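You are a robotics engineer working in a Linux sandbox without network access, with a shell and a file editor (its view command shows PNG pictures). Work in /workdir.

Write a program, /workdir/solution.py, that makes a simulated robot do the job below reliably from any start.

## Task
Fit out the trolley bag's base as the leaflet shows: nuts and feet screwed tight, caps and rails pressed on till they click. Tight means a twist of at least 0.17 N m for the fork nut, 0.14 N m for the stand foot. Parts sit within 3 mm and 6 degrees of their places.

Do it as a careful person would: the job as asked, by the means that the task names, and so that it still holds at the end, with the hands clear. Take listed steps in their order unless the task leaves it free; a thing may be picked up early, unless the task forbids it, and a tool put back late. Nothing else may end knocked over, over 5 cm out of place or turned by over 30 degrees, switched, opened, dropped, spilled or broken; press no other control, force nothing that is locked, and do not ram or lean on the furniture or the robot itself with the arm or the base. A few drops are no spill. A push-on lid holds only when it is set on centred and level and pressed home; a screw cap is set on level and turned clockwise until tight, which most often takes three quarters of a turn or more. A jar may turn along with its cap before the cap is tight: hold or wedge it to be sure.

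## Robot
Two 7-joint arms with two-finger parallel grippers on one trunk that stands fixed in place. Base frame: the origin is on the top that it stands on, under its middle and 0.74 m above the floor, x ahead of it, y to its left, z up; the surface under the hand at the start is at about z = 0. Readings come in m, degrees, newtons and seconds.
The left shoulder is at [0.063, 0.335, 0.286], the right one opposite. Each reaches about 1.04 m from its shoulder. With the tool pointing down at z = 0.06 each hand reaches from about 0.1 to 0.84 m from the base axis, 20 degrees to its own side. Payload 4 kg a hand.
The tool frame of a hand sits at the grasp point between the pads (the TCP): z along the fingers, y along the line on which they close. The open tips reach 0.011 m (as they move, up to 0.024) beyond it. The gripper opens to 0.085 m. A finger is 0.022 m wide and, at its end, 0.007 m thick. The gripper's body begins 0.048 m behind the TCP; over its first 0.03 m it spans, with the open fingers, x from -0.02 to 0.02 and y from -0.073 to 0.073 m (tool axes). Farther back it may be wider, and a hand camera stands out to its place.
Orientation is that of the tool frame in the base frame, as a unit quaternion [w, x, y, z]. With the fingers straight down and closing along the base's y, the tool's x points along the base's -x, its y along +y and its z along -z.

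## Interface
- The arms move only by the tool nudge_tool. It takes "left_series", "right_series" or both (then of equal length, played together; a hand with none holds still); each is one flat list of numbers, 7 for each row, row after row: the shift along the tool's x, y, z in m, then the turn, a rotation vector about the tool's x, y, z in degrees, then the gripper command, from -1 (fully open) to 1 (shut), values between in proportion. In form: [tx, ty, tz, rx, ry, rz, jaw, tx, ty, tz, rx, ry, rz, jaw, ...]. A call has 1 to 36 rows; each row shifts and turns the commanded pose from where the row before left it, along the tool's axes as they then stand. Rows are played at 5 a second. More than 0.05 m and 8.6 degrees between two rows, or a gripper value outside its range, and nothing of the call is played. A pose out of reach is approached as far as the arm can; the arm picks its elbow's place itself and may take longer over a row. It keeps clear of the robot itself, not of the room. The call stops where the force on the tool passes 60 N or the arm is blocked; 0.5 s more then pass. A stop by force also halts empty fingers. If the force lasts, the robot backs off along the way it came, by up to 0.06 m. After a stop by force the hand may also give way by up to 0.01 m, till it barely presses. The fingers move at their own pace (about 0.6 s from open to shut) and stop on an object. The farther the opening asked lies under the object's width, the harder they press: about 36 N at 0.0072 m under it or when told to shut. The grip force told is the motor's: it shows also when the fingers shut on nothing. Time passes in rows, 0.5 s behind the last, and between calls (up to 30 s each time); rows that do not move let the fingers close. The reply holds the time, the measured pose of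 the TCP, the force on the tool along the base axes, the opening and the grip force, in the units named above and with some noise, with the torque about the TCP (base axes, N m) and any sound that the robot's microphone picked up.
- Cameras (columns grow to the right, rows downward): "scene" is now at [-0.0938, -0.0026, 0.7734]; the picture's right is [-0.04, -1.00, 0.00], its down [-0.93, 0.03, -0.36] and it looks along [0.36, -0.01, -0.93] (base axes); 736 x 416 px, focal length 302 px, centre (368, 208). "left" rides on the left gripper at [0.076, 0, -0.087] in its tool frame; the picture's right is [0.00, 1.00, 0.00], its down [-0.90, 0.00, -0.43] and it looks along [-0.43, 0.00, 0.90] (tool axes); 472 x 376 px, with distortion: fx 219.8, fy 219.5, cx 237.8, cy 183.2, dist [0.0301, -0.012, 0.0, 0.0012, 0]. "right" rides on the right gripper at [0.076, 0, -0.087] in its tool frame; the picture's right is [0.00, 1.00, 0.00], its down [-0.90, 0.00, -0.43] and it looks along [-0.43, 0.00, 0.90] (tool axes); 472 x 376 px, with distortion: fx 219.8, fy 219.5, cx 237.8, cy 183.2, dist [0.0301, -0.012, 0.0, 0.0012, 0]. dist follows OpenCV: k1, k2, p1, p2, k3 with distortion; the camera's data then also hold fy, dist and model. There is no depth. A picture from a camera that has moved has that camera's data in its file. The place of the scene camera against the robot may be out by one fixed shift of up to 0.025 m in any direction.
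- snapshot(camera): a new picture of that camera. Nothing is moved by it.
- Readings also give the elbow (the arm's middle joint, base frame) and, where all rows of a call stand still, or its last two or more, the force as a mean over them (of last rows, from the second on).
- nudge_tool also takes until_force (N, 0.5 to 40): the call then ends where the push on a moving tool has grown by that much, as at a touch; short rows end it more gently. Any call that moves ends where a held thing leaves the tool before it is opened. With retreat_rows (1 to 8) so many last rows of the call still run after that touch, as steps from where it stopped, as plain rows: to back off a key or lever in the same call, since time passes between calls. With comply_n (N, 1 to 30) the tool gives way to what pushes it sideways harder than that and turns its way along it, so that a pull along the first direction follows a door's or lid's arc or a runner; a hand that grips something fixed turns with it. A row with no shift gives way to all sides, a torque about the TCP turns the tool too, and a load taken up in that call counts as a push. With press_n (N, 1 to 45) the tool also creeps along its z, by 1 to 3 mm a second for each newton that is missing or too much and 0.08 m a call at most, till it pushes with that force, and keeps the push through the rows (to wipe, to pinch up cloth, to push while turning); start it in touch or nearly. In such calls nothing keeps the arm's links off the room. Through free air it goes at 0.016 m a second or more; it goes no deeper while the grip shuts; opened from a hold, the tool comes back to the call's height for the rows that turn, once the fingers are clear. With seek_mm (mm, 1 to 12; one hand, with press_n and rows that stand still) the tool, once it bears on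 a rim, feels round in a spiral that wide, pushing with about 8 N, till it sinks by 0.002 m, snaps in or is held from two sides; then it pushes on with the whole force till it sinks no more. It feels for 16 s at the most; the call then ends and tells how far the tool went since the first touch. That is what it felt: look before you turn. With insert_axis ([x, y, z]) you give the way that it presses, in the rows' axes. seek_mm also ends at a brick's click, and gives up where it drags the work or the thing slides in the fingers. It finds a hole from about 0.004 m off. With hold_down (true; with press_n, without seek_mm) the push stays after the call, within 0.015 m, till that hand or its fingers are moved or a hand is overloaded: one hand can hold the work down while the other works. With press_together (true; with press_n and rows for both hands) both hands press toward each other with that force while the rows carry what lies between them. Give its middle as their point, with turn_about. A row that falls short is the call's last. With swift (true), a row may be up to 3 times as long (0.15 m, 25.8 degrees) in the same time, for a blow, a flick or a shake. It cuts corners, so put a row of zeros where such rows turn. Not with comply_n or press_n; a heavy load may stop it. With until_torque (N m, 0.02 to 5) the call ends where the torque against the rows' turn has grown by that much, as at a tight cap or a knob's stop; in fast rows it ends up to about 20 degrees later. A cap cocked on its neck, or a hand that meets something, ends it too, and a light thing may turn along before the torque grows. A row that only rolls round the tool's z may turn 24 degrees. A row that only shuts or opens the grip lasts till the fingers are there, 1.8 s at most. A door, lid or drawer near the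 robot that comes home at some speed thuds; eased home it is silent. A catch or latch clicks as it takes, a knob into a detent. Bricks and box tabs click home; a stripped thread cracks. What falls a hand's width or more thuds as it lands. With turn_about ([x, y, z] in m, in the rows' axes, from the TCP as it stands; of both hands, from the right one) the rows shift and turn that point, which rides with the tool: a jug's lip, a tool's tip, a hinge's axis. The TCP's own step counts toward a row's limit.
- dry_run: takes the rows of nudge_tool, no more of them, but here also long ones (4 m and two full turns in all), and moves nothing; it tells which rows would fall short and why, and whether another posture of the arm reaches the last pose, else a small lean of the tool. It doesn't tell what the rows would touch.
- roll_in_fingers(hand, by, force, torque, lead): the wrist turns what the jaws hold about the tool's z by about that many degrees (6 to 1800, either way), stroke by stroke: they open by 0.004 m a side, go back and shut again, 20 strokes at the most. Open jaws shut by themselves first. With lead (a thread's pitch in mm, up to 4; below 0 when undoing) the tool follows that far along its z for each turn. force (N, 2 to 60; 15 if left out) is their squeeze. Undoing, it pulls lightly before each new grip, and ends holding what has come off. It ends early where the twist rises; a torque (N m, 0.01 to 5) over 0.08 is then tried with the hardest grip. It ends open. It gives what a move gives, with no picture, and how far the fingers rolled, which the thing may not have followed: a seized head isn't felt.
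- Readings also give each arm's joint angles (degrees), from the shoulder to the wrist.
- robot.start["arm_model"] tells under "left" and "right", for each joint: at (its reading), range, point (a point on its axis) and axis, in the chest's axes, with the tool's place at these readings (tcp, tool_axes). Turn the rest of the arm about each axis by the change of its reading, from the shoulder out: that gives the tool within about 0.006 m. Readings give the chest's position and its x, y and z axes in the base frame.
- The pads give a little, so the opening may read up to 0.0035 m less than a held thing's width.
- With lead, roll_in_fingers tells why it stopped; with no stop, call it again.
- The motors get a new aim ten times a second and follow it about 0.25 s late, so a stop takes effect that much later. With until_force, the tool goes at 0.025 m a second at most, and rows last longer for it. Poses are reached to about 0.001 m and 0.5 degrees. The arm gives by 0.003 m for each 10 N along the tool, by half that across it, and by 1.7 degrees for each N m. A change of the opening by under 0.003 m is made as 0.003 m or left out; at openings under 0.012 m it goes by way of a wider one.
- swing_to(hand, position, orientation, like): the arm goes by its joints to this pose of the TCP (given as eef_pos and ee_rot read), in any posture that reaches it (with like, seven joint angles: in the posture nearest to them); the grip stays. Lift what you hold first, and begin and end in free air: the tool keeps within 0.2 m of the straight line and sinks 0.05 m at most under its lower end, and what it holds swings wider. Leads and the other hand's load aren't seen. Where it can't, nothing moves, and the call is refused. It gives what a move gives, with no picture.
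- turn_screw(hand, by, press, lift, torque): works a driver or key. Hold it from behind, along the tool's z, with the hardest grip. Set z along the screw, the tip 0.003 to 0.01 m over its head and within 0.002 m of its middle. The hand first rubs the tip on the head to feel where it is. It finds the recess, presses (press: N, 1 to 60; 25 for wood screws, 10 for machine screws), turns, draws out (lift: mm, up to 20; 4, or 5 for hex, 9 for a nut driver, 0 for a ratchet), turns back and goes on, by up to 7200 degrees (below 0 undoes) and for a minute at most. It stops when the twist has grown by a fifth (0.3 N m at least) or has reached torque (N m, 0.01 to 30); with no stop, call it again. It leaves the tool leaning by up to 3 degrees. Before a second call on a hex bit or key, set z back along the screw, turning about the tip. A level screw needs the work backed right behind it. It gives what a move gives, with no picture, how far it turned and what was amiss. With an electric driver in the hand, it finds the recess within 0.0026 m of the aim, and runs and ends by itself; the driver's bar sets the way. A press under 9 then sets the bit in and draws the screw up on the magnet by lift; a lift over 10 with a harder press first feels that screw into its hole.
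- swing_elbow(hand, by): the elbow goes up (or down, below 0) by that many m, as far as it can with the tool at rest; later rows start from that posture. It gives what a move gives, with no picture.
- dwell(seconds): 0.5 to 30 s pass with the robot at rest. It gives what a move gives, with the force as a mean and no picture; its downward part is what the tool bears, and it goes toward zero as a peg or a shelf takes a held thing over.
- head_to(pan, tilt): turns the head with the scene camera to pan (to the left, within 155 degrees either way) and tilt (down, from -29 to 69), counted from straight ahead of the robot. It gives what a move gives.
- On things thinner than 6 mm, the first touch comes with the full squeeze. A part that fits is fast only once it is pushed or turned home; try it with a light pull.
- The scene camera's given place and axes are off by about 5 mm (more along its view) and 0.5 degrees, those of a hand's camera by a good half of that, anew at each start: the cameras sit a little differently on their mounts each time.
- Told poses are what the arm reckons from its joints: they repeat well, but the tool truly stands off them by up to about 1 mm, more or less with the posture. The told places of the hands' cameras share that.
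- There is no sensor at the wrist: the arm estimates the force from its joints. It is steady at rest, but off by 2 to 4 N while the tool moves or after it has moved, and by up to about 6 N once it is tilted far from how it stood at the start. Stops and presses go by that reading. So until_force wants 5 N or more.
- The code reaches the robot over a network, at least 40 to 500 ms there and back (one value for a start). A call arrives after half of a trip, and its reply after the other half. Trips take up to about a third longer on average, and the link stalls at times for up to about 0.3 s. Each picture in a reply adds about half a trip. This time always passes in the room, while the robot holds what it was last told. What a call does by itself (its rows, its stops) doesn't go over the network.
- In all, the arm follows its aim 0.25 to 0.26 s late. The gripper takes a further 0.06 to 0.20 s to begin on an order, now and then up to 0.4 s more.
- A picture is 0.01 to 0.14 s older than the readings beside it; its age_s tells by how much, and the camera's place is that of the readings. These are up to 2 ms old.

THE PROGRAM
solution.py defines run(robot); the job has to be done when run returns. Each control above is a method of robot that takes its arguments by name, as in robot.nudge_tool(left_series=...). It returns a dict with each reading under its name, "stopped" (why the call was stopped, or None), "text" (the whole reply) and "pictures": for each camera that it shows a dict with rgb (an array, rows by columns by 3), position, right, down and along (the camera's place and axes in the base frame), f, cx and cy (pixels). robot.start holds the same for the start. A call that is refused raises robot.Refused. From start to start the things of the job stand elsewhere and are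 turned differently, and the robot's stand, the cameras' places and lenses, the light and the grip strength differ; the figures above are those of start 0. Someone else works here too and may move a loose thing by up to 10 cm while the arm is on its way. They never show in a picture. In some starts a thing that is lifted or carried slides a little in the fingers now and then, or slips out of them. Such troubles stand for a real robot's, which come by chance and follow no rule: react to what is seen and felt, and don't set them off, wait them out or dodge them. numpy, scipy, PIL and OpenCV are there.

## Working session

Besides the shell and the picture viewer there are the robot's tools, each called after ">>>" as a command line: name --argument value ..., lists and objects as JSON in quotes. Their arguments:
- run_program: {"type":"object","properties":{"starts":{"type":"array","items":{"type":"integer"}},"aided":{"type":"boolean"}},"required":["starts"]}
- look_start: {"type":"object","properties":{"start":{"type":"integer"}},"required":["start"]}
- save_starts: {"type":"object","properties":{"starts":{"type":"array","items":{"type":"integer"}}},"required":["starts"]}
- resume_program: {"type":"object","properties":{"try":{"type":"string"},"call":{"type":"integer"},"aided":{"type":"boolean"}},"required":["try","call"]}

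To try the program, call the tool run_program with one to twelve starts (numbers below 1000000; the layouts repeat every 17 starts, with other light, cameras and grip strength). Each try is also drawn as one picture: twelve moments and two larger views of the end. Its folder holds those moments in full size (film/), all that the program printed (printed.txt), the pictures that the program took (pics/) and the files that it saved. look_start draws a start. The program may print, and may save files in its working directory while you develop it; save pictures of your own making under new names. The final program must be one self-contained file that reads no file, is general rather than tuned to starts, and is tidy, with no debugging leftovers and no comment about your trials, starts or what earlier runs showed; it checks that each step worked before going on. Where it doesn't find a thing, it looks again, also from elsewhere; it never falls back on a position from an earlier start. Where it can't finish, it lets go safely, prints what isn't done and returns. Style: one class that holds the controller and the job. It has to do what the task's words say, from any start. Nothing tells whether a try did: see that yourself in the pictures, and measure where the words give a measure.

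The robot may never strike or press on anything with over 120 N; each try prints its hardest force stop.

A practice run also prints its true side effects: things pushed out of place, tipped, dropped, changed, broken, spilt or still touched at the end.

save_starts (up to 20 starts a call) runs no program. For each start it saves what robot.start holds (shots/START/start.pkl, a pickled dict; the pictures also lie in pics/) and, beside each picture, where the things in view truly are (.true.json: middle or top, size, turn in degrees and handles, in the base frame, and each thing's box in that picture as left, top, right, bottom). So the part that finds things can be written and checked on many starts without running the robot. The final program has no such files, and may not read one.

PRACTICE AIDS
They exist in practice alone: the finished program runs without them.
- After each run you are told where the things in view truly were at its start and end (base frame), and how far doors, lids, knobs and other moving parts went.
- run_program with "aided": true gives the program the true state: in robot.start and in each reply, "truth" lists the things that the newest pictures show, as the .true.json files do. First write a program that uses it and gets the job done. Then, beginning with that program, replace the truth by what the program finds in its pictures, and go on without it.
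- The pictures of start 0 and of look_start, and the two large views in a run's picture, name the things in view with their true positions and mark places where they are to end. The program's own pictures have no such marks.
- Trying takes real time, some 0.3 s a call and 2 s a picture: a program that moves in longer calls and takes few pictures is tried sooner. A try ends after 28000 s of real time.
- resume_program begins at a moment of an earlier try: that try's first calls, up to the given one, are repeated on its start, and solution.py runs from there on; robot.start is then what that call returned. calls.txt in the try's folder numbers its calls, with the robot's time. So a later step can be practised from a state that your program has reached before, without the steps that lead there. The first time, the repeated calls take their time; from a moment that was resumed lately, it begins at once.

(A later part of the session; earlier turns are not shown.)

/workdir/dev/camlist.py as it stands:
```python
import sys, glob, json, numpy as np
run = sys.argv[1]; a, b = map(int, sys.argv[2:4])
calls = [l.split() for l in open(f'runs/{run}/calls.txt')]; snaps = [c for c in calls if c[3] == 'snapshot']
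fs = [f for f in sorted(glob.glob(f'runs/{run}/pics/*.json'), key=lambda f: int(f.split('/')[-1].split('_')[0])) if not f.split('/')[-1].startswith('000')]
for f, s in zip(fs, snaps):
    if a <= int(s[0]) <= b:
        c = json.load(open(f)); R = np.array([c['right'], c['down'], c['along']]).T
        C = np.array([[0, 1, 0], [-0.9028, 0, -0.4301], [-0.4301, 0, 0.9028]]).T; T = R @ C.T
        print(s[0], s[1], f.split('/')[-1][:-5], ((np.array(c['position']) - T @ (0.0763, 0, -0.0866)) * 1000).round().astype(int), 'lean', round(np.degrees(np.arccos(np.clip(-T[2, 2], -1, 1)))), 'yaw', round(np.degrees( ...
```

>>> run_program --starts '[232,233,234,235,236,237,238,239,240,241,242,243]'

```text
start 232: the program ran to its end; ended at 1918 s after 675 calls; force stops 0; side effects: none; picture: runs/035_start232/film.png
truly, at the start (base frame, m): grab handle middle [0.437, -0.24, 0.026], turned -146.0 degrees; wheel fork middle [0.33, 0.469, 0.03], turned 165.0 degrees; trolley wheel middle [0.405, 0.235, 0.037], turned -93.0 degrees; axle pin middle [0.27, 0.358, 0.027], turned -180.0 degrees; wheel fork middle [0.317, -0.321, 0.031], turned -75.0 degrees; trolley wheel middle [0.405, -0.095, 0.037], turned -93.0 degrees; axle pin middle [0.27, -0.218, 0.027], turned 0.0 degrees; fork nut middle [0.205, 0.439, 0.017], turned 125.0 degrees; axle cap middle [0.217, 0.38, 0.026], turned 180.0 degrees; skid rail middle [0.436, 0.448, 0.018], turned -122.0 degrees; stand foot middle [-0.001, 0.425, 0.031], turned -12.0 degrees; handle cap middle [0.222, 0.234, 0.016], turned -133.0 degrees; fork nut middle [0.162, -0.384, 0.008], turned 26.0 degrees; axle cap middle [0.217, -0.24, 0.026], turned 0.0 degrees; skid rail middle [0.454, 0.369, 0.018],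 turned 109.0 degrees; stand foot middle [0.02, -0.127, 0.031], turned -178.0 degrees
truly, at the end (base frame, m): grab handle middle [0.175, 0.07, 0.054], turned -90.0 degrees; wheel fork middle [0.28, -0.038, 0.061], turned -90.0 degrees; trolley wheel middle [0.303, -0.038, 0.072], turned 180.0 degrees; axle pin middle [0.303, -0.039, 0.072], turned 180.0 degrees; wheel fork middle [0.28, 0.178, 0.061], turned -90.0 degrees; trolley wheel middle [0.302, 0.178, 0.072], turned 180.0 degrees; axle pin middle [0.302, 0.18, 0.072], turned 0.0 degrees; fork nut middle [0.247, 0.178, 0.051], turned 46.0 degrees; axle cap middle [0.303, -0.01, 0.072], turned 180.0 degrees; skid rail middle [0.274, 0.028, 0.046], turned 90.0 degrees; stand foot middle [0.175, -0.038, 0.068], turned -140.0 degrees; handle cap middle [0.175, 0.022, 0.05], turned -150.0 degrees; fork nut middle [0.247, -0.038, 0.051], turned 77.0 degrees; axle cap middle [0.302, 0.15, 0.072], turned 180.0 degrees; skid rail middle [0.274, 0.112, 0.046], turned 90.0 degrees; stand foot middle [0.175, 0.178, 0.068], turned -133.0 degrees
Setback at the skid rail: the skid rail slipped out of the fingers.
All parts are fitted.

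start 233: the program ran to its end; ended at 2817 s after 1015 calls; force stops 0; side effects: none; picture: runs/035_start233/film.png
truly, at the start (base frame, m): grab handle middle [0.382, -0.22, 0.026], turned 4.0 degrees; wheel fork middle [0.387, 0.305, 0.033], turned -90.0 degrees; trolley wheel middle [0.405, 0.235, 0.037], turned -40.0 degrees; axle pin middle [0.27, 0.358, 0.027], turned -180.0 degrees; wheel fork middle [0.329, -0.342, 0.029], turned -69.0 degrees; trolley wheel middle [0.405, -0.095, 0.037], turned -40.0 degrees; axle pin middle [0.27, -0.218, 0.027], turned 0.0 degrees; fork nut middle [0.017, 0.41, 0.008], turned -50.0 degrees; axle cap middle [0.217, 0.38, 0.026], turned 180.0 degrees; skid rail middle [0.458, 0.449, 0.017], turned -105.0 degrees; stand foot middle [0.206, 0.436, 0.04], turned -147.0 degrees; fork nut middle [0.097, -0.203, 0.008], turned 59.0 degrees; axle cap middle [0.217, -0.24, 0.026], turned 0.0 degrees; skid rail middle [0.39, 0.365, 0.018], turned -90.0 degrees; stand foot middle [0.148, -0.136, 0.04], turned -57.0 degrees; handle cap middle [0.163, -0.29, 0.016], turned 119.0 degrees
truly, at the end (base frame, m): grab handle middle [0.175, 0.07, 0.054], turned -90.0 degrees; wheel fork middle [0.279, 0.178, 0.061], turned -90.0 degrees; trolley wheel middle [0.302, -0.039, 0.072], turned 180.0 degrees; axle pin middle [0.302, -0.04, 0.072], turned 179.0 degrees; wheel fork middle [0.279, -0.038, 0.061], turned -91.0 degrees; trolley wheel middle [0.302, 0.178, 0.072], turned 180.0 degrees; fork nut middle [0.246, -0.038, 0.051], turned 169.0 degrees; axle cap middle [0.302, 0.15, 0.072], turned 180.0 degrees; skid rail middle [0.273, 0.028, 0.046], turned -90.0 degrees; stand foot middle [0.174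, -0.038, 0.068], turned 88.0 degrees; handle cap middle [0.174, 0.118, 0.05], turned 49.0 degrees; fork nut middle [0.246, 0.178, 0.051], turned 30.0 degrees; axle cap middle [0.302, -0.011, 0.072], turned -1.0 degrees; skid rail middle [0.273, 0.112, 0.046], turned -90.0 degrees; stand foot middle [0.174, 0.178, 0.068], turned 6.0 degrees; handle cap middle [0.174, 0.022, 0.05], turned 29.0 degrees
Setback at the axle cap: the axle cap doesn't go into its place.
Setback at the stand foot: the stand foot slipped out of the fingers.
All parts are fitted.

start 234: the program ran to its end; ended at 2117 s after 678 calls; force stops 0; side effects: none; picture: runs/035_start234/film.png
truly, at the start (base frame, m): grab handle middle [0.412, -0.335, 0.026], turned 23.0 degrees; wheel fork middle [0.404, 0.164, 0.033], turned -98.0 degrees; trolley wheel middle [0.455, 0.085, 0.037], turned 5.0 degrees; axle pin middle [0.32, 0.208, 0.027], turned -180.0 degrees; wheel fork middle [0.407, -0.482, 0.03], turned -44.0 degrees; trolley wheel middle [0.455, -0.245, 0.037], turned 5.0 degrees; axle pin middle [0.32, -0.368, 0.027], turned 0.0 degrees; fork nut middle [0.238, 0.152, 0.017], turned 88.0 degrees; axle cap middle [0.267, 0.23, 0.026], turned 180.0 degrees; skid rail middle [0.342, 0.324, 0.009], turned -82.0 degrees; stand foot middle [0.084, 0.082, 0.031], turned 105.0 degrees; handle cap middle [0.217, 0.285, 0.016], turned -10.0 degrees; fork nut middle [0.225, -0.407, 0.017], turned 26.0 degrees; axle cap middle [0.267, -0.39, 0.026], turned 0.0 degrees; skid rail middle [0.44, 0.215, 0.018], turned -90.0 degrees; stand foot middle [0.271, -0.287, 0.04], turned 153.0 degrees
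truly, at the end (base frame, m): grab handle middle [0.224, -0.079, 0.054], turned 90.0 degrees; wheel fork middle [0.329, 0.028, 0.061], turned -90.0 degrees; trolley wheel middle [0.352, 0.027, 0.072], turned -180.0 degrees; axle pin middle [0.352, 0.03, 0.072], turned -180.0 degrees; wheel fork middle [0.329, -0.187, 0.061], turned -90.0 degrees; trolley wheel middle [0.353, -0.187, 0.072], turned -180.0 degrees; axle pin middle [0.353, -0.189, 0.072], turned 0.0 degrees; fork nut middle [0.296, 0.029, 0.051], turned 79.0 degrees; axle cap middle [0.352, 0.001, 0.072], turned -180.0 degrees; skid rail middle [0.323, -0.121, 0.046], turned 90.0 degrees; stand foot middle [0.224, -0.187, 0.068], turned 43.0 degrees; handle cap middle [0.224, -0.031, 0.05], turned 33.0 degrees; fork nut middle [0.296, -0.187, 0.051], turned 40.0 degrees; axle cap middle [0.353, -0.159, 0.072], turned -180.0 degrees; skid rail middle [0.323, -0.037, 0.046], turned -90.0 degrees; stand foot middle [0.224, 0.029, 0.068], turned -123.0 degrees
Setback at the skid rail: the skid rail slipped out of the fingers.
All parts are fitted.

start 235: the program ran to its end; ended at 1778 s after 799 calls; force stops 0; side effects: none; picture: runs/035_start235/film.png
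truly, at the start (base frame, m): grab handle middle [0.393, -0.115, 0.026], turned -59.0 degrees; wheel fork middle [0.437, 0.455, 0.033], turned -90.0 degrees; trolley wheel middle [0.455, 0.385, 0.037], turned -46.0 degrees; axle pin middle [0.32, 0.508, 0.027], turned -180.0 degrees; wheel fork middle [0.484, -0.044, 0.033], turned -163.0 degrees; trolley wheel middle [0.455, 0.055, 0.037], turned -46.0 degrees; axle pin middle [0.32, -0.067, 0.027], turned 0.0 degrees; fork nut middle [0.258, 0.574, 0.017], turned -92.0 degrees; axle cap middle [0.267, 0.53, 0.026], turned 180.0 degrees; skid rail middle [0.435, 0.599, 0.018], turned 101.0 degrees; stand foot middle [0.238, 0.446, 0.04], turned -50.0 degrees; fork nut middle [0.117, -0.098, 0.008], turned -173.0 degrees; axle cap middle [0.267, -0.09, 0.026], turned 0.0 degrees; skid rail middle [0.44, 0.515, 0.018], turned -90.0 degrees; stand foot middle [0.272, 0.008, 0.04], turned 66.0 degrees; handle cap middle [0.186, -0.144, 0.016], turned 79.0 degrees
truly, at the end (base frame, m): grab handle middle [0.393, -0.114, 0.026], turned -59.0 degrees; wheel fork middle [0.323, 0.363, 0.076], turned -85.0 degrees; trolley wheel middle [0.366, 0.149, 0.073], turned 151.0 degrees; axle pin middle [0.368, 0.138, 0.073], turned 11.0 degrees; wheel fork middle [0.343, 0.148, 0.063], turned -85.0 degrees; trolley wheel middle [0.346, 0.363, 0.086], turned 31.0 degrees; axle pin middle [0.346, 0.366, 0.087], turned -157.0 degrees; fork nut middle [0.31, 0.146, 0.053], turned 150.0 degrees; axle cap middle [0.349, 0.336, 0.085], turned 176.0 degrees; skid rail middle [0.435, 0.6, 0.018], turned 101.0 degrees; stand foot middle [0.238, 0.447, 0.04], turned -50.0 degrees; handle cap middle [0.133, 0.414, 0.007], turned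 -131.0 degrees; fork nut middle [0.291, 0.36, 0.066], turned -178.0 degrees; axle cap middle [0.365, 0.179, 0.049], turned -12.0 degrees; skid rail middle [0.44, 0.516, 0.018], turned -90.0 degrees; stand foot middle [0.272, 0.009, 0.04], turned 66.0 degrees
Setback at the axle cap: the pan isn't where it was.
Setback at the axle cap: the pan isn't where it was.
Stopped: the axle cap isn't fitted after 30 tries.
Not done: the axle cap on the right.
Not done: the stand foot on the left.
Not done: the stand foot on the right.
Not done: the skid rail on the left.
Not done: the skid rail on the right.
Not done: the grab handle.
Not done: the handle cap on the left.
Not done: the handle cap on the right.

start 236: the program ran to its end; ended at 1669 s after 594 calls; force stops 0; side effects: none; picture: runs/035_start236/film.png
truly, at the start (base frame, m): grab handle middle [0.405, -0.276, 0.026], turned 176.0 degrees; wheel fork middle [0.387, 0.305, 0.033], turned -90.0 degrees; trolley wheel middle [0.405, 0.235, 0.037], turned 3.0 degrees; axle pin middle [0.27, 0.358, 0.027], turned -180.0 degrees; wheel fork middle [0.352, -0.211, 0.033], turned -86.0 degrees; trolley wheel middle [0.405, -0.095, 0.037], turned 3.0 degrees; axle pin middle [0.271, -0.217, 0.027], turned 0.0 degrees; fork nut middle [0.08, 0.237, 0.008], turned -49.0 degrees; axle cap middle [0.217, 0.38, 0.026], turned 180.0 degrees; skid rail middle [0.305, 0.453, 0.017], turned -157.0 degrees; stand foot middle [0.175, 0.302, 0.04], turned 91.0 degrees; fork nut middle [0.133, -0.2, 0.017], turned 107.0 degrees; axle cap middle [0.217, -0.24, 0.026], turned 0.0 degrees; skid rail middle [0.402, 0.404, 0.018], turned -134.0 degrees; stand foot middle [0.215, -0.182, 0.04], turned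 2.0 degrees; handle cap middle [0.009, -0.22, 0.007], turned 33.0 degrees
truly, at the end (base frame, m): grab handle middle [0.174, 0.071, 0.054], turned 90.0 degrees; wheel fork middle [0.278, -0.039, 0.061], turned -91.0 degrees; trolley wheel middle [0.301, -0.039, 0.072], turned 179.0 degrees; axle pin middle [0.301, -0.041, 0.072], turned 179.0 degrees; wheel fork middle [0.28, 0.178, 0.061], turned -90.0 degrees; trolley wheel middle [0.303, 0.177, 0.072], turned 180.0 degrees; fork nut middle [0.245, -0.038, 0.051], turned -79.0 degrees; axle cap middle [0.301, -0.011, 0.072], turned 180.0 degrees; skid rail middle [0.273, 0.028, 0.046], turned 90.0 degrees; stand foot middle [0.173, -0.038, 0.068], turned 121.0 degrees; handle cap middle [0.174, 0.022, 0.05], turned 4.0 degrees; fork nut middle [0.246, 0.178, 0.051], turned 71.0 degrees; axle cap middle [0.302, 0.15, 0.072], turned 180.0 degrees; skid rail middle [0.273, 0.112, 0.046], turned 90.0 degrees; stand foot middle [0.174, 0.178, 0.068], turned 19.0 degrees; handle cap middle [0.174, 0.118, 0.05], turned 139.0 degrees
All parts are fitted.

start 237: the program ran to its end; ended at 1751 s after 650 calls; force stops 0; side effects: none; picture: runs/035_start237/film.png
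truly, at the start (base frame, m): grab handle middle [0.391, -0.334, 0.024], turned -97.0 degrees; wheel fork middle [0.451, 0.343, 0.033], turned 176.0 degrees; trolley wheel middle [0.405, 0.235, 0.037], turned -24.0 degrees; axle pin middle [0.27, 0.358, 0.027], turned -180.0 degrees; wheel fork middle [0.33, -0.169, 0.033], turned -14.0 degrees; trolley wheel middle [0.405, -0.095, 0.037], turned -24.0 degrees; axle pin middle [0.271, -0.217, 0.027], turned 0.0 degrees; axle cap middle [0.217, 0.38, 0.026], turned 180.0 degrees; skid rail middle [0.39, 0.415, 0.018], turned -90.0 degrees; stand foot middle [0.2, 0.327, 0.04], turned 93.0 degrees; handle cap middle [0.114, 0.246, 0.008], turned 79.0 degrees; fork nut middle [0.108, -0.264, 0.012], turned 89.0 degrees; axle cap middle [0.217, -0.24, 0.026], turned 0.0 degrees; skid rail middle [0.308, 0.344, 0.018], turned -177.0 degrees; stand foot middle [0.14, -0.123, 0.04], turned -169.0 degrees; handle cap middle [0.063, -0.256, 0.007], turned -52.0 degrees
truly, at the end (base frame, m): grab handle middle [0.175, 0.069, 0.054], turned -90.0 degrees; wheel fork middle [0.28, 0.177, 0.061], turned -90.0 degrees; trolley wheel middle [0.303, -0.039, 0.072], turned -180.0 degrees; axle pin middle [0.303, -0.04, 0.072], turned -180.0 degrees; wheel fork middle [0.28, -0.039, 0.061], turned -90.0 degrees; trolley wheel middle [0.303, 0.176, 0.072], turned -180.0 degrees; axle pin middle [0.303, 0.179, 0.072], turned -179.0 degrees; fork nut middle [0.247, 0.178, 0.051], turned 28.0 degrees; axle cap middle [0.303, -0.011, 0.072], turned -180.0 degrees; skid rail middle [0.274, 0.112, 0.046], turned -90.0 degrees; stand foot middle [0.175, 0.178, 0.068], turned 99.0 degrees; handle cap middle [0.175, 0.022, 0.05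], turned 62.0 degrees; fork nut middle [0.247, -0.038, 0.051], turned 45.0 degrees; axle cap middle [0.303, 0.15, 0.072], turned -179.0 degrees; skid rail middle [0.274, 0.028, 0.046], turned 90.0 degrees; stand foot middle [0.175, -0.038, 0.068], turned -142.0 degrees
Setback at the grab handle: no grab handle can be taken.
All parts are fitted.

start 238: the program ran to its end; ended at 1622 s after 574 calls; force stops 0; side effects: none; picture: runs/035_start238/film.png
truly, at the start (base frame, m): grab handle middle [0.442, -0.302, 0.026], turned 163.0 degrees; wheel fork middle [0.461, 0.282, 0.033], turned 100.0 degrees; trolley wheel middle [0.455, 0.085, 0.037], turned -29.0 degrees; axle pin middle [0.32, 0.208, 0.027], turned -180.0 degrees; wheel fork middle [0.341, -0.495, 0.024], turned -87.0 degrees; trolley wheel middle [0.455, -0.245, 0.037], turned -29.0 degrees; axle pin middle [0.32, -0.368, 0.027], turned 0.0 degrees; fork nut middle [0.061, 0.093, 0.008], turned 124.0 degrees; axle cap middle [0.267, 0.23, 0.026], turned 180.0 degrees; skid rail middle [0.392, 0.21, 0.018], turned 79.0 degrees; stand foot middle [0.06, 0.215, 0.031], turned -76.0 degrees; handle cap middle [0.187, 0.1, 0.016], turned 127.0 degrees; axle cap middle [0.267, -0.39, 0.026], turned 0.0 degrees; skid rail middle [0.349, 0.31, 0.016], turned -23.0 degrees; stand foot middle [0.235, -0.288, 0.04], turned -95.0 degrees; handle cap middle [0.227, -0.356, 0.016], turned -14.0 degrees
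truly, at the end (base frame, m): grab handle middle [0.224, -0.08, 0.054], turned -90.0 degrees; wheel fork middle [0.328, -0.189, 0.061], turned -90.0 degrees; trolley wheel middle [0.352, 0.028, 0.072], turned 179.0 degrees; axle pin middle [0.352, 0.029, 0.072], turned 179.0 degrees; wheel fork middle [0.329, 0.028, 0.061], turned -91.0 degrees; trolley wheel middle [0.351, -0.19, 0.072], turned 0.0 degrees; axle pin middle [0.351, -0.191, 0.072], turned 0.0 degrees; fork nut middle [0.296, -0.188, 0.051], turned 114.0 degrees; axle cap middle [0.352, 0.0, 0.072], turned 179.0 degrees; skid rail middle [0.323, -0.038, 0.046], turned 90.0 degrees; stand foot middle [0.224, -0.188, 0.068], turned -84.0 degrees; handle cap middle [0.224, -0.032, 0.05], turned 97.0 degrees; fork nut middle [0.296, 0.028, 0.051], turned -30.0 degrees; axle cap middle [0.351, -0.161, 0.072], turned 180.0 degrees; skid rail middle [0.323, -0.122, 0.046], turned -90.0 degrees; stand foot middle [0.224, 0.028, 0.068], turned -144.0 degrees
Setback at the wheel: no wheel can be taken.
All parts are fitted.

start 239: the program ran to its end; ended at 1625 s after 614 calls; force stops 0; side effects: none; picture: runs/035_start239/film.png
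truly, at the start (base frame, m): grab handle middle [0.385, -0.428, 0.026], turned -84.0 degrees; wheel fork middle [0.437, 0.155, 0.033], turned -90.0 degrees; trolley wheel middle [0.455, 0.085, 0.037], turned 8.0 degrees; axle pin middle [0.32, 0.208, 0.027], turned -180.0 degrees; wheel fork middle [0.471, -0.446, 0.033], turned 89.0 degrees; trolley wheel middle [0.455, -0.245, 0.037], turned 7.0 degrees; axle pin middle [0.32, -0.368, 0.027], turned 0.0 degrees; fork nut middle [0.127, 0.207, 0.008], turned 142.0 degrees; axle cap middle [0.267, 0.23, 0.026], turned 180.0 degrees; skid rail middle [0.374, 0.308, 0.016], turned 123.0 degrees; stand foot middle [0.241, 0.093, 0.04], turned 6.0 degrees; handle cap middle [0.279, 0.147, 0.016], turned 79.0 degrees; fork nut middle [0.224, -0.417, 0.017], turned -34.0 degrees; axle cap middle [0.267, -0.39, 0.026], turned 0.0 degrees; skid rail middle [0.361, 0.194, 0.018], turned 175.0 degrees; stand foot middle [0.071, -0.208, 0.031], turned -136.0 degrees
truly, at the end (base frame, m): grab handle middle [0.224, -0.079, 0.054], turned -90.0 degrees; wheel fork middle [0.329, -0.187, 0.061], turned -90.0 degrees; trolley wheel middle [0.352, -0.187, 0.072], turned 180.0 degrees; axle pin middle [0.352, -0.189, 0.072], turned 0.0 degrees; wheel fork middle [0.329, 0.029, 0.061], turned -90.0 degrees; trolley wheel middle [0.352, 0.028, 0.072], turned -180.0 degrees; axle pin middle [0.352, 0.03, 0.072], turned -180.0 degrees; fork nut middle [0.296, 0.029, 0.051], turned 130.0 degrees; axle cap middle [0.352, -0.159, 0.072], turned 0.0 degrees; skid rail middle [0.323, -0.121, 0.046], turned 90.0 degrees; stand foot middle [0.224, 0.029, 0.068], turned 13.0 degrees; handle cap middle [0.224, -0.031, 0.05], turned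 66.0 degrees; fork nut middle [0.296, -0.187, 0.051], turned -17.0 degrees; axle cap middle [0.352, 0.001, 0.072], turned 0.0 degrees; skid rail middle [0.323, -0.037, 0.046], turned 90.0 degrees; stand foot middle [0.224, -0.187, 0.068], turned -119.0 degrees
All parts are fitted.

start 240: the program ran to its end; ended at 1702 s after 624 calls; force stops 0; side effects: none; picture: runs/035_start240/film.png
truly, at the start (base frame, m): grab handle middle [0.368, -0.463, 0.026], turned 99.0 degrees; wheel fork middle [0.437, 0.155, 0.033], turned -90.0 degrees; trolley wheel middle [0.455, 0.085, 0.037], turned 18.0 degrees; axle pin middle [0.32, 0.208, 0.027], turned -180.0 degrees; wheel fork middle [0.467, -0.35, 0.033], turned 93.0 degrees; trolley wheel middle [0.455, -0.245, 0.037], turned 18.0 degrees; axle pin middle [0.321, -0.367, 0.027], turned 0.0 degrees; fork nut middle [0.057, 0.094, 0.008], turned -14.0 degrees; axle cap middle [0.267, 0.23, 0.026], turned 180.0 degrees; skid rail middle [0.395, 0.289, 0.018], turned -98.0 degrees; stand foot middle [0.295, 0.364, 0.016], turned 171.0 degrees; handle cap middle [0.119, 0.184, 0.007], turned 82.0 degrees; fork nut middle [0.217, -0.417, 0.017], turned 113.0 degrees; axle cap middle [0.267, -0.39, 0.026], turned 0.0 degrees; skid rail middle [0.398, 0.227, 0.018], turned 97.0 degrees; stand foot middle [0.233, -0.321, 0.04], turned 66.0 degrees
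truly, at the end (base frame, m): grab handle middle [0.224, -0.08, 0.054], turned -90.0 degrees; wheel fork middle [0.329, -0.189, 0.061], turned -90.0 degrees; trolley wheel middle [0.352, 0.027, 0.072], turned 180.0 degrees; axle pin middle [0.352, 0.029, 0.072], turned -180.0 degrees; wheel fork middle [0.329, 0.027, 0.061], turned -90.0 degrees; trolley wheel middle [0.352, -0.19, 0.072], turned 0.0 degrees; axle pin middle [0.352, -0.19, 0.072], turned 0.0 degrees; fork nut middle [0.296, -0.188, 0.051], turned -60.0 degrees; axle cap middle [0.352, 0.0, 0.072], turned -180.0 degrees; skid rail middle [0.323, -0.039, 0.046], turned -90.0 degrees; stand foot middle [0.224, -0.188, 0.068], turned 37.0 degrees; handle cap middle [0.224, -0.032, 0.05], turned -2.0 degrees; fork nut middle [0.296, 0.028, 0.051], turned 130.0 degrees; axle cap middle [0.352, -0.161, 0.072], turned 180.0 degrees; skid rail middle [0.323, -0.123, 0.046], turned 90.0 degrees; stand foot middle [0.224, 0.028, 0.068], turned 171.0 degrees
Setback at the stand foot: the stand foot slipped out of the fingers.
All parts are fitted.

start 241: the program ran to its end; ended at 1841 s after 715 calls; force stops 0; side effects: none; picture: runs/035_start241/film.png
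truly, at the start (base frame, m): grab handle middle [0.367, -0.009, 0.026], turned -94.0 degrees; wheel fork middle [0.463, 0.484, 0.033], turned -24.0 degrees; trolley wheel middle [0.455, 0.385, 0.037], turned -17.0 degrees; axle pin middle [0.32, 0.508, 0.027], turned -180.0 degrees; wheel fork middle [0.345, -0.241, 0.024], turned 100.0 degrees; trolley wheel middle [0.455, 0.055, 0.037], turned -17.0 degrees; axle pin middle [0.32, -0.067, 0.027], turned 0.0 degrees; fork nut middle [0.244, 0.469, 0.017], turned -54.0 degrees; axle cap middle [0.267, 0.53, 0.026], turned 180.0 degrees; skid rail middle [0.415, 0.599, 0.018], turned 144.0 degrees; fork nut middle [0.131, -0.143, 0.008], turned 21.0 degrees; axle cap middle [0.267, -0.09, 0.026], turned 0.0 degrees; skid rail middle [0.521, 0.606, 0.009], turned -162.0 degrees; stand foot middle [0.184, 0.037, 0.04], turned 47.0 degrees; handle cap middle [0.192, -0.049, 0.016], turned -36.0 degrees; trolley pan middle [0.29, 0.22, 0.034], turned -90.0 degrees
truly, at the end (base frame, m): grab handle middle [0.224, 0.219, 0.054], turned -90.0 degrees; wheel fork middle [0.33, 0.327, 0.061], turned -90.0 degrees; trolley wheel middle [0.353, 0.326, 0.072], turned 179.0 degrees; axle pin middle [0.352, 0.109, 0.072], turned 0.0 degrees; wheel fork middle [0.329, 0.111, 0.061], turned -90.0 degrees; trolley wheel middle [0.352, 0.111, 0.072], turned 180.0 degrees; fork nut middle [0.296, 0.11, 0.051], turned 89.0 degrees; axle cap middle [0.352, 0.138, 0.072], turned 0.0 degrees; skid rail middle [0.323, 0.26, 0.046], turned 90.0 degrees; stand foot middle [0.224, 0.111, 0.068], turned -150.0 degrees; handle cap middle [0.224, 0.171, 0.05], turned 86.0 degrees; fork nut middle [0.297, 0.326, 0.051], turned 143.0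 degrees; axle cap middle [0.353, 0.298, 0.072], turned 180.0 degrees; skid rail middle [0.323, 0.176, 0.046], turned 90.0 degrees; stand foot middle [0.225, 0.327, 0.068], turned 29.0 degrees; handle cap middle [0.224, 0.267, 0.05], turned -45.0 degrees
Setback at the fork nut: the fork nut slipped out of the fingers.
Setback at the fork nut: the fork nut slipped out of the fingers.
Setback at the stand foot: the stand foot slipped out of the fingers.
All parts are fitted.

start 242: the program ran to its end; ended at 2059 s after 607 calls; force stops 0; side effects: none; picture: runs/035_start242/film.png
truly, at the start (base frame, m): grab handle middle [0.324, -0.228, 0.023], turned 19.0 degrees; wheel fork middle [0.357, 0.437, 0.033], turned 83.0 degrees; trolley wheel middle [0.405, 0.335, 0.037], turned -48.0 degrees; axle pin middle [0.27, 0.458, 0.027], turned -180.0 degrees; wheel fork middle [0.436, -0.134, 0.033], turned 0.0 degrees; trolley wheel middle [0.405, 0.005, 0.037], turned -48.0 degrees; axle pin middle [0.27, -0.118, 0.027], turned 0.0 degrees; fork nut middle [0.013, 0.405, 0.008], turned 176.0 degrees; skid rail middle [0.444, 0.536, 0.018], turned 176.0 degrees; fork nut middle [0.006, -0.12, 0.008], turned -143.0 degrees; axle cap middle [0.217, -0.14, 0.026], turned 0.0 degrees; skid rail middle [0.385, 0.547, 0.018], turned -16.0 degrees; stand foot middle [0.208, -0.089, 0.04], turned 95.0 degrees; handle cap middle [0.055, -0.139, 0.007], turned -97.0 degrees; trolley leaflet middle [0.57, 0.133, 0.133], turned -90.0 degrees; trolley pan middle [0.24, 0.17, 0.034], turned -90.0 degrees
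truly, at the end (base frame, m): grab handle middle [0.174, 0.171, 0.054], turned 90.0 degrees; wheel fork middle [0.278, 0.062, 0.061], turned -90.0 degrees; trolley wheel middle [0.301, 0.062, 0.072], turned 0.0 degrees; axle pin middle [0.301, 0.06, 0.072], turned 0.0 degrees; wheel fork middle [0.28, 0.278, 0.061], turned -91.0 degrees; trolley wheel middle [0.303, 0.278, 0.072], turned -1.0 degrees; fork nut middle [0.246, 0.062, 0.051], turned 37.0 degrees; axle cap middle [0.301, 0.09, 0.072], turned 180.0 degrees; skid rail middle [0.273, 0.212, 0.046], turned 90.0 degrees; stand foot middle [0.174, 0.063, 0.068], turned 32.0 degrees; handle cap middle [0.174, 0.219, 0.05], turned -161.0 degrees; fork nut middle [0.246, 0.278, 0.051], turned -125.0 degrees; axle cap middle [0.302, 0.25, 0.072], turned 179.0 degrees; skid rail middle [0.273, 0.128, 0.046], turned -90.0 degrees; stand foot middle [0.174, 0.279, 0.068], turned 52.0 degrees; handle cap middle [0.174, 0.123, 0.05], turned -38.0 degrees
All parts are fitted.

start 243: the program ran to its end; ended at 1648 s after 600 calls; force stops 0; side effects: none; picture: runs/035_start243/film.png
truly, at the start (base frame, m): grab handle middle [0.287, -0.386, 0.023], turned -41.0 degrees; wheel fork middle [0.492, 0.301, 0.033], turned -23.0 degrees; trolley wheel middle [0.455, 0.185, 0.037], turned -86.0 degrees; axle pin middle [0.32, 0.308, 0.027], turned -180.0 degrees; wheel fork middle [0.469, -0.306, 0.033], turned -28.0 degrees; trolley wheel middle [0.455, -0.145, 0.037], turned -86.0 degrees; axle pin middle [0.321, -0.267, 0.027], turned 0.0 degrees; fork nut middle [0.166, 0.402, 0.012], turned 104.0 degrees; axle cap middle [0.267, 0.33, 0.026], turned 180.0 degrees; skid rail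 middle [0.512, 0.389, 0.016], turned 108.0 degrees; stand foot middle [0.137, 0.233, 0.031], turned 18.0 degrees; handle cap middle [0.292, 0.203, 0.016], turned 89.0 degrees; fork nut middle [0.102, -0.25, 0.008], turned -90.0 degrees; axle cap middle [0.267, -0.29, 0.026], turned 0.0 degrees; skid rail middle [0.375, 0.35, 0.018], turned -158.0 degrees; stand foot middle [0.123, -0.106, 0.031], turned -24.0 degrees
truly, at the end (base frame, m): grab handle middle [0.224, 0.02, 0.054], turned 90.0 degrees; wheel fork middle [0.328, -0.088, 0.061], turned -90.0 degrees; trolley wheel middle [0.352, 0.128, 0.072], turned 180.0 degrees; wheel fork middle [0.329, 0.128, 0.061], turned -90.0 degrees; trolley wheel middle [0.351, -0.087, 0.072], turned 0.0 degrees; fork nut middle [0.296, -0.088, 0.051], turned 50.0 degrees; axle cap middle [0.351, -0.06, 0.072], turned -180.0 degrees; skid rail middle [0.323, -0.022, 0.046], turned 90.0 degrees; stand foot middle [0.224, -0.088, 0.068], turned -62.0 degrees; handle cap middle [0.224, 0.068, 0.05], turned 94.0 degrees; fork nut middle [0.296, 0.128, 0.051], turned -100.0 degrees; axle cap middle [0.351, 0.1, 0.072], turned 180.0 degrees; skid rail middle [0.323, 0.062, 0.046], turned 90.0 degrees; stand foot middle [0.224, 0.128, 0.068], turned 42.0 degrees; handle cap middle [0.224, -0.028, 0.05], turned -118.0 degrees; lining middle [0.129, -0.706, 0.015], its own corners [[0.091, -0.736, 0.001], [0.041, -0.669, 0.001], [0.092, -0.667, 0.028], [0.211, -0.781, 0.001]], 31% lying open
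All parts are fitted.
```

```bash
cd /workdir; cat dev/endview.py | head -20; python3 dev/endview.py 035; python3 dev/camlist.py 035_start235 270 480 | awk '{printf "%s; ", $0} END{print ""}' | cut -c1-3000
```

```text
"""endview.py RUN: for each try, its latest hand picture that shows both axles, cropped to the pan."""
import sys, glob, json, re
import numpy as np, cv2
sys.path.insert(0, '.')
import importlib.util
spec = importlib.util.spec_from_file_location('S', 'final_025.py'); S = importlib.util.module_from_spec(spec); spec.loader.exec_module(S)
tiles = []
for folder in sorted(glob.glob(f'runs/{sys.argv[1]}_start*')):
    start = int(re.search(r'start(\d+)', folder).group(1))
    film = sorted(glob.glob(folder + '/film/*.png'))[-1]
    im = cv2.imread(film)
    b, g, r = im.astype(float).transpose(2, 0, 1)
    mask = ((r > 1.8 * g) & (b > 0.85 * g)).astype(np.uint8)
    mask[:int(0.38 * len(mask))] = 0
    mask = cv2.morphologyEx(mask, cv2.MORPH_CLOSE, np.ones((9, 9), np.uint8))
    n, lab, st, cen = cv2.connectedComponentsWithStats(mask)
    k = 1 + st[1:, 4].argmax()
    x, y = cen[k].astype(int)
    crop = cv2.resize(im[y - 52:y + 44, x - 64:x + 64], (384, 288), interpolation=cv2.INTER_CUBIC)
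    cv2.putText(crop, str(start), (4, 20), 0, 0.7, (255, 255, 255), 2)
274 907.6 311_left [316 -85 145] lean 0 yaw -180; 277 912.1 314_left [266 -85 102] lean 0 yaw -180; 285 929.6 322_left [301 280 155] lean 0 yaw 0; 289 937.4 326_left [323 255  66] lean 0 yaw 0; 293 943.9 331_left [351 278  92] lean 0 yaw 0; 296 947.6 334_left [351 297  92] lean 1 yaw 0; 303 959.4 341_left [351 277 136] lean 0 yaw -90; 305 962.8 343_left [351 328 136] lean 0 yaw -90; 313 973.6 351_left [351 327 136] lean 0 yaw -90; 318 982.1 356_left [316 525 145] lean 0 yaw 0; 321 986.4 359_left [266 524 102] lean 0 yaw 0; 329 1000.2 368_left [300 280 154] lean 0 yaw 0; 333 1007.8 372_left [323 254  66] lean 0 yaw 0; 337 1014.2 376_left [351 276  91] lean 0 yaw 0; 340 1017.9 379_left [351 296  91] lean 0 yaw 0; 351 1039.1 390_left [323 253  66] lean 0 yaw 0; 355 1045.5 395_left [351 276  91] lean 1 yaw 0; 358 1049.1 398_left [351 295  92] lean 1 yaw 0; 365 1060.6 405_left [351 275 136] lean 0 yaw 90; 367 1064.0 407_left [351 326 136] lean 0 yaw 90; 378 1087.5 418_left [399 239 147] lean 37 yaw 2; 381 1091.5 421_left [349 237 108] lean 37 yaw 2; 389 1111.1 430_left [326  -4 150] lean 45 yaw -120; 400 1130.5 441_left [344  43 146] lean 8 yaw -119; 403 1137.1 444_scene [-65  29 668] lean 53 yaw -73; 404 1137.4 445_scene [-65  29 668] lean 53 yaw -73; 407 1145.7 448_right [ 418 -170  127] lean 0 yaw -60; 413 1159.6 454_right [294 -43 148] lean 8 yaw 59; 416 1165.1 457_right [319  -1  93] lean 8 yaw 59; 424 1179.3 465_right [333  43 154] lean 7 yaw 64; 430 1189.9 471_scene [-65  29 668] lean 53 yaw -73; 435 1196.7 476_right [398  26 190] lean 0 yaw 60; 441 1213.9 482_left [459 554 128] lean 1 yaw 30; 445 1222.4 486_left [280 420 151] lean 0 yaw 60; 448 1227.4 489_scene [-65  29 668] lean 53 yaw -73; 463 1260.0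 504_right [283  62 147] lean 0 yaw -27; 466 1267.7 507_right [327  40  94] lean 1 yaw -27; 472 1284.5 513_right [302   3 146] lean 0 yaw -117; 475 1292.0 516_right [324  48  95] lean 0 yaw -117; 
```

View /workdir/v/end.png

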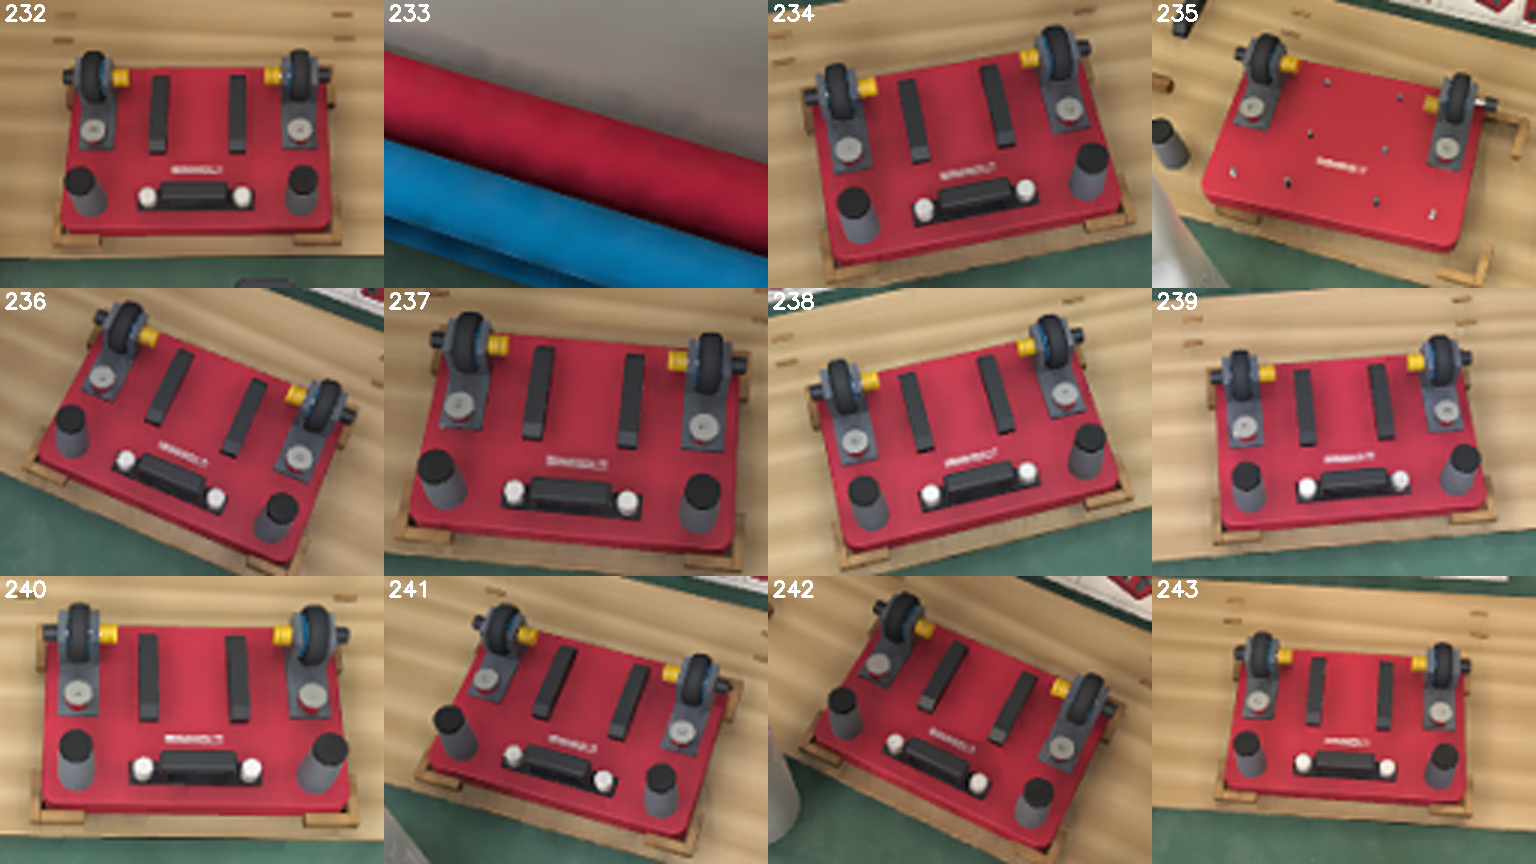

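```bash
cd /workdir; sed -n 376,404p runs/035_start235/calls.txt | tr '\n' ';'; python3 - <<'E'
import cv2, numpy as np, glob
ims=[cv2.imread(f'runs/035_start235/pics/{n}.png') for n in ('334_left','341_left','343_left','351_left','418_left','421_left','430_left','441_left')]
f=cv2.imread(sorted(glob.glob('runs/035_start233/film/*.png'))[-1]); h,w=f.shape[:2]
ims.append(cv2.resize(f[int(h*.3):int(h*.3)+188, int(w*.3):int(w*.3)+236],(472,376),interpolation=cv2.INTER_CUBIC))
cv2.imwrite('v/a.png',np.vstack([np.hstack(ims[:3]),np.hstack(ims[3:6]),np.hstack(ims[6:])]))
E
```

```text
376 1086.2 s swing_to;377 1087.3 s nudge_tool;378 1087.5 s snapshot;379 1089.0 s nudge_tool;380 1091.3 s nudge_tool;381 1091.5 s snapshot;382 1093.7 s nudge_tool;383 1096.6 s nudge_tool;384 1097.6 s nudge_tool;385 1099.3 s nudge_tool;386 1100.7 s nudge_tool;387 1109.8 s swing_to;388 1110.9 s nudge_tool;389 1111.1 s snapshot;390 1112.3 s nudge_tool;391 1116.2 s nudge_tool;392 1119.0 s nudge_tool;393 1120.3 s nudge_tool;394 1121.8 s nudge_tool;395 1123.7 s nudge_tool;396 1124.8 s nudge_tool;397 1125.8 s nudge_tool;398 1129.3 s swing_to;399 1130.4 s nudge_tool;400 1130.5 s snapshot;401 1131.7 s nudge_tool;402 1136.7 s swing_to;403 1137.1 s snapshot;404 1137.4 s snapshot;
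```

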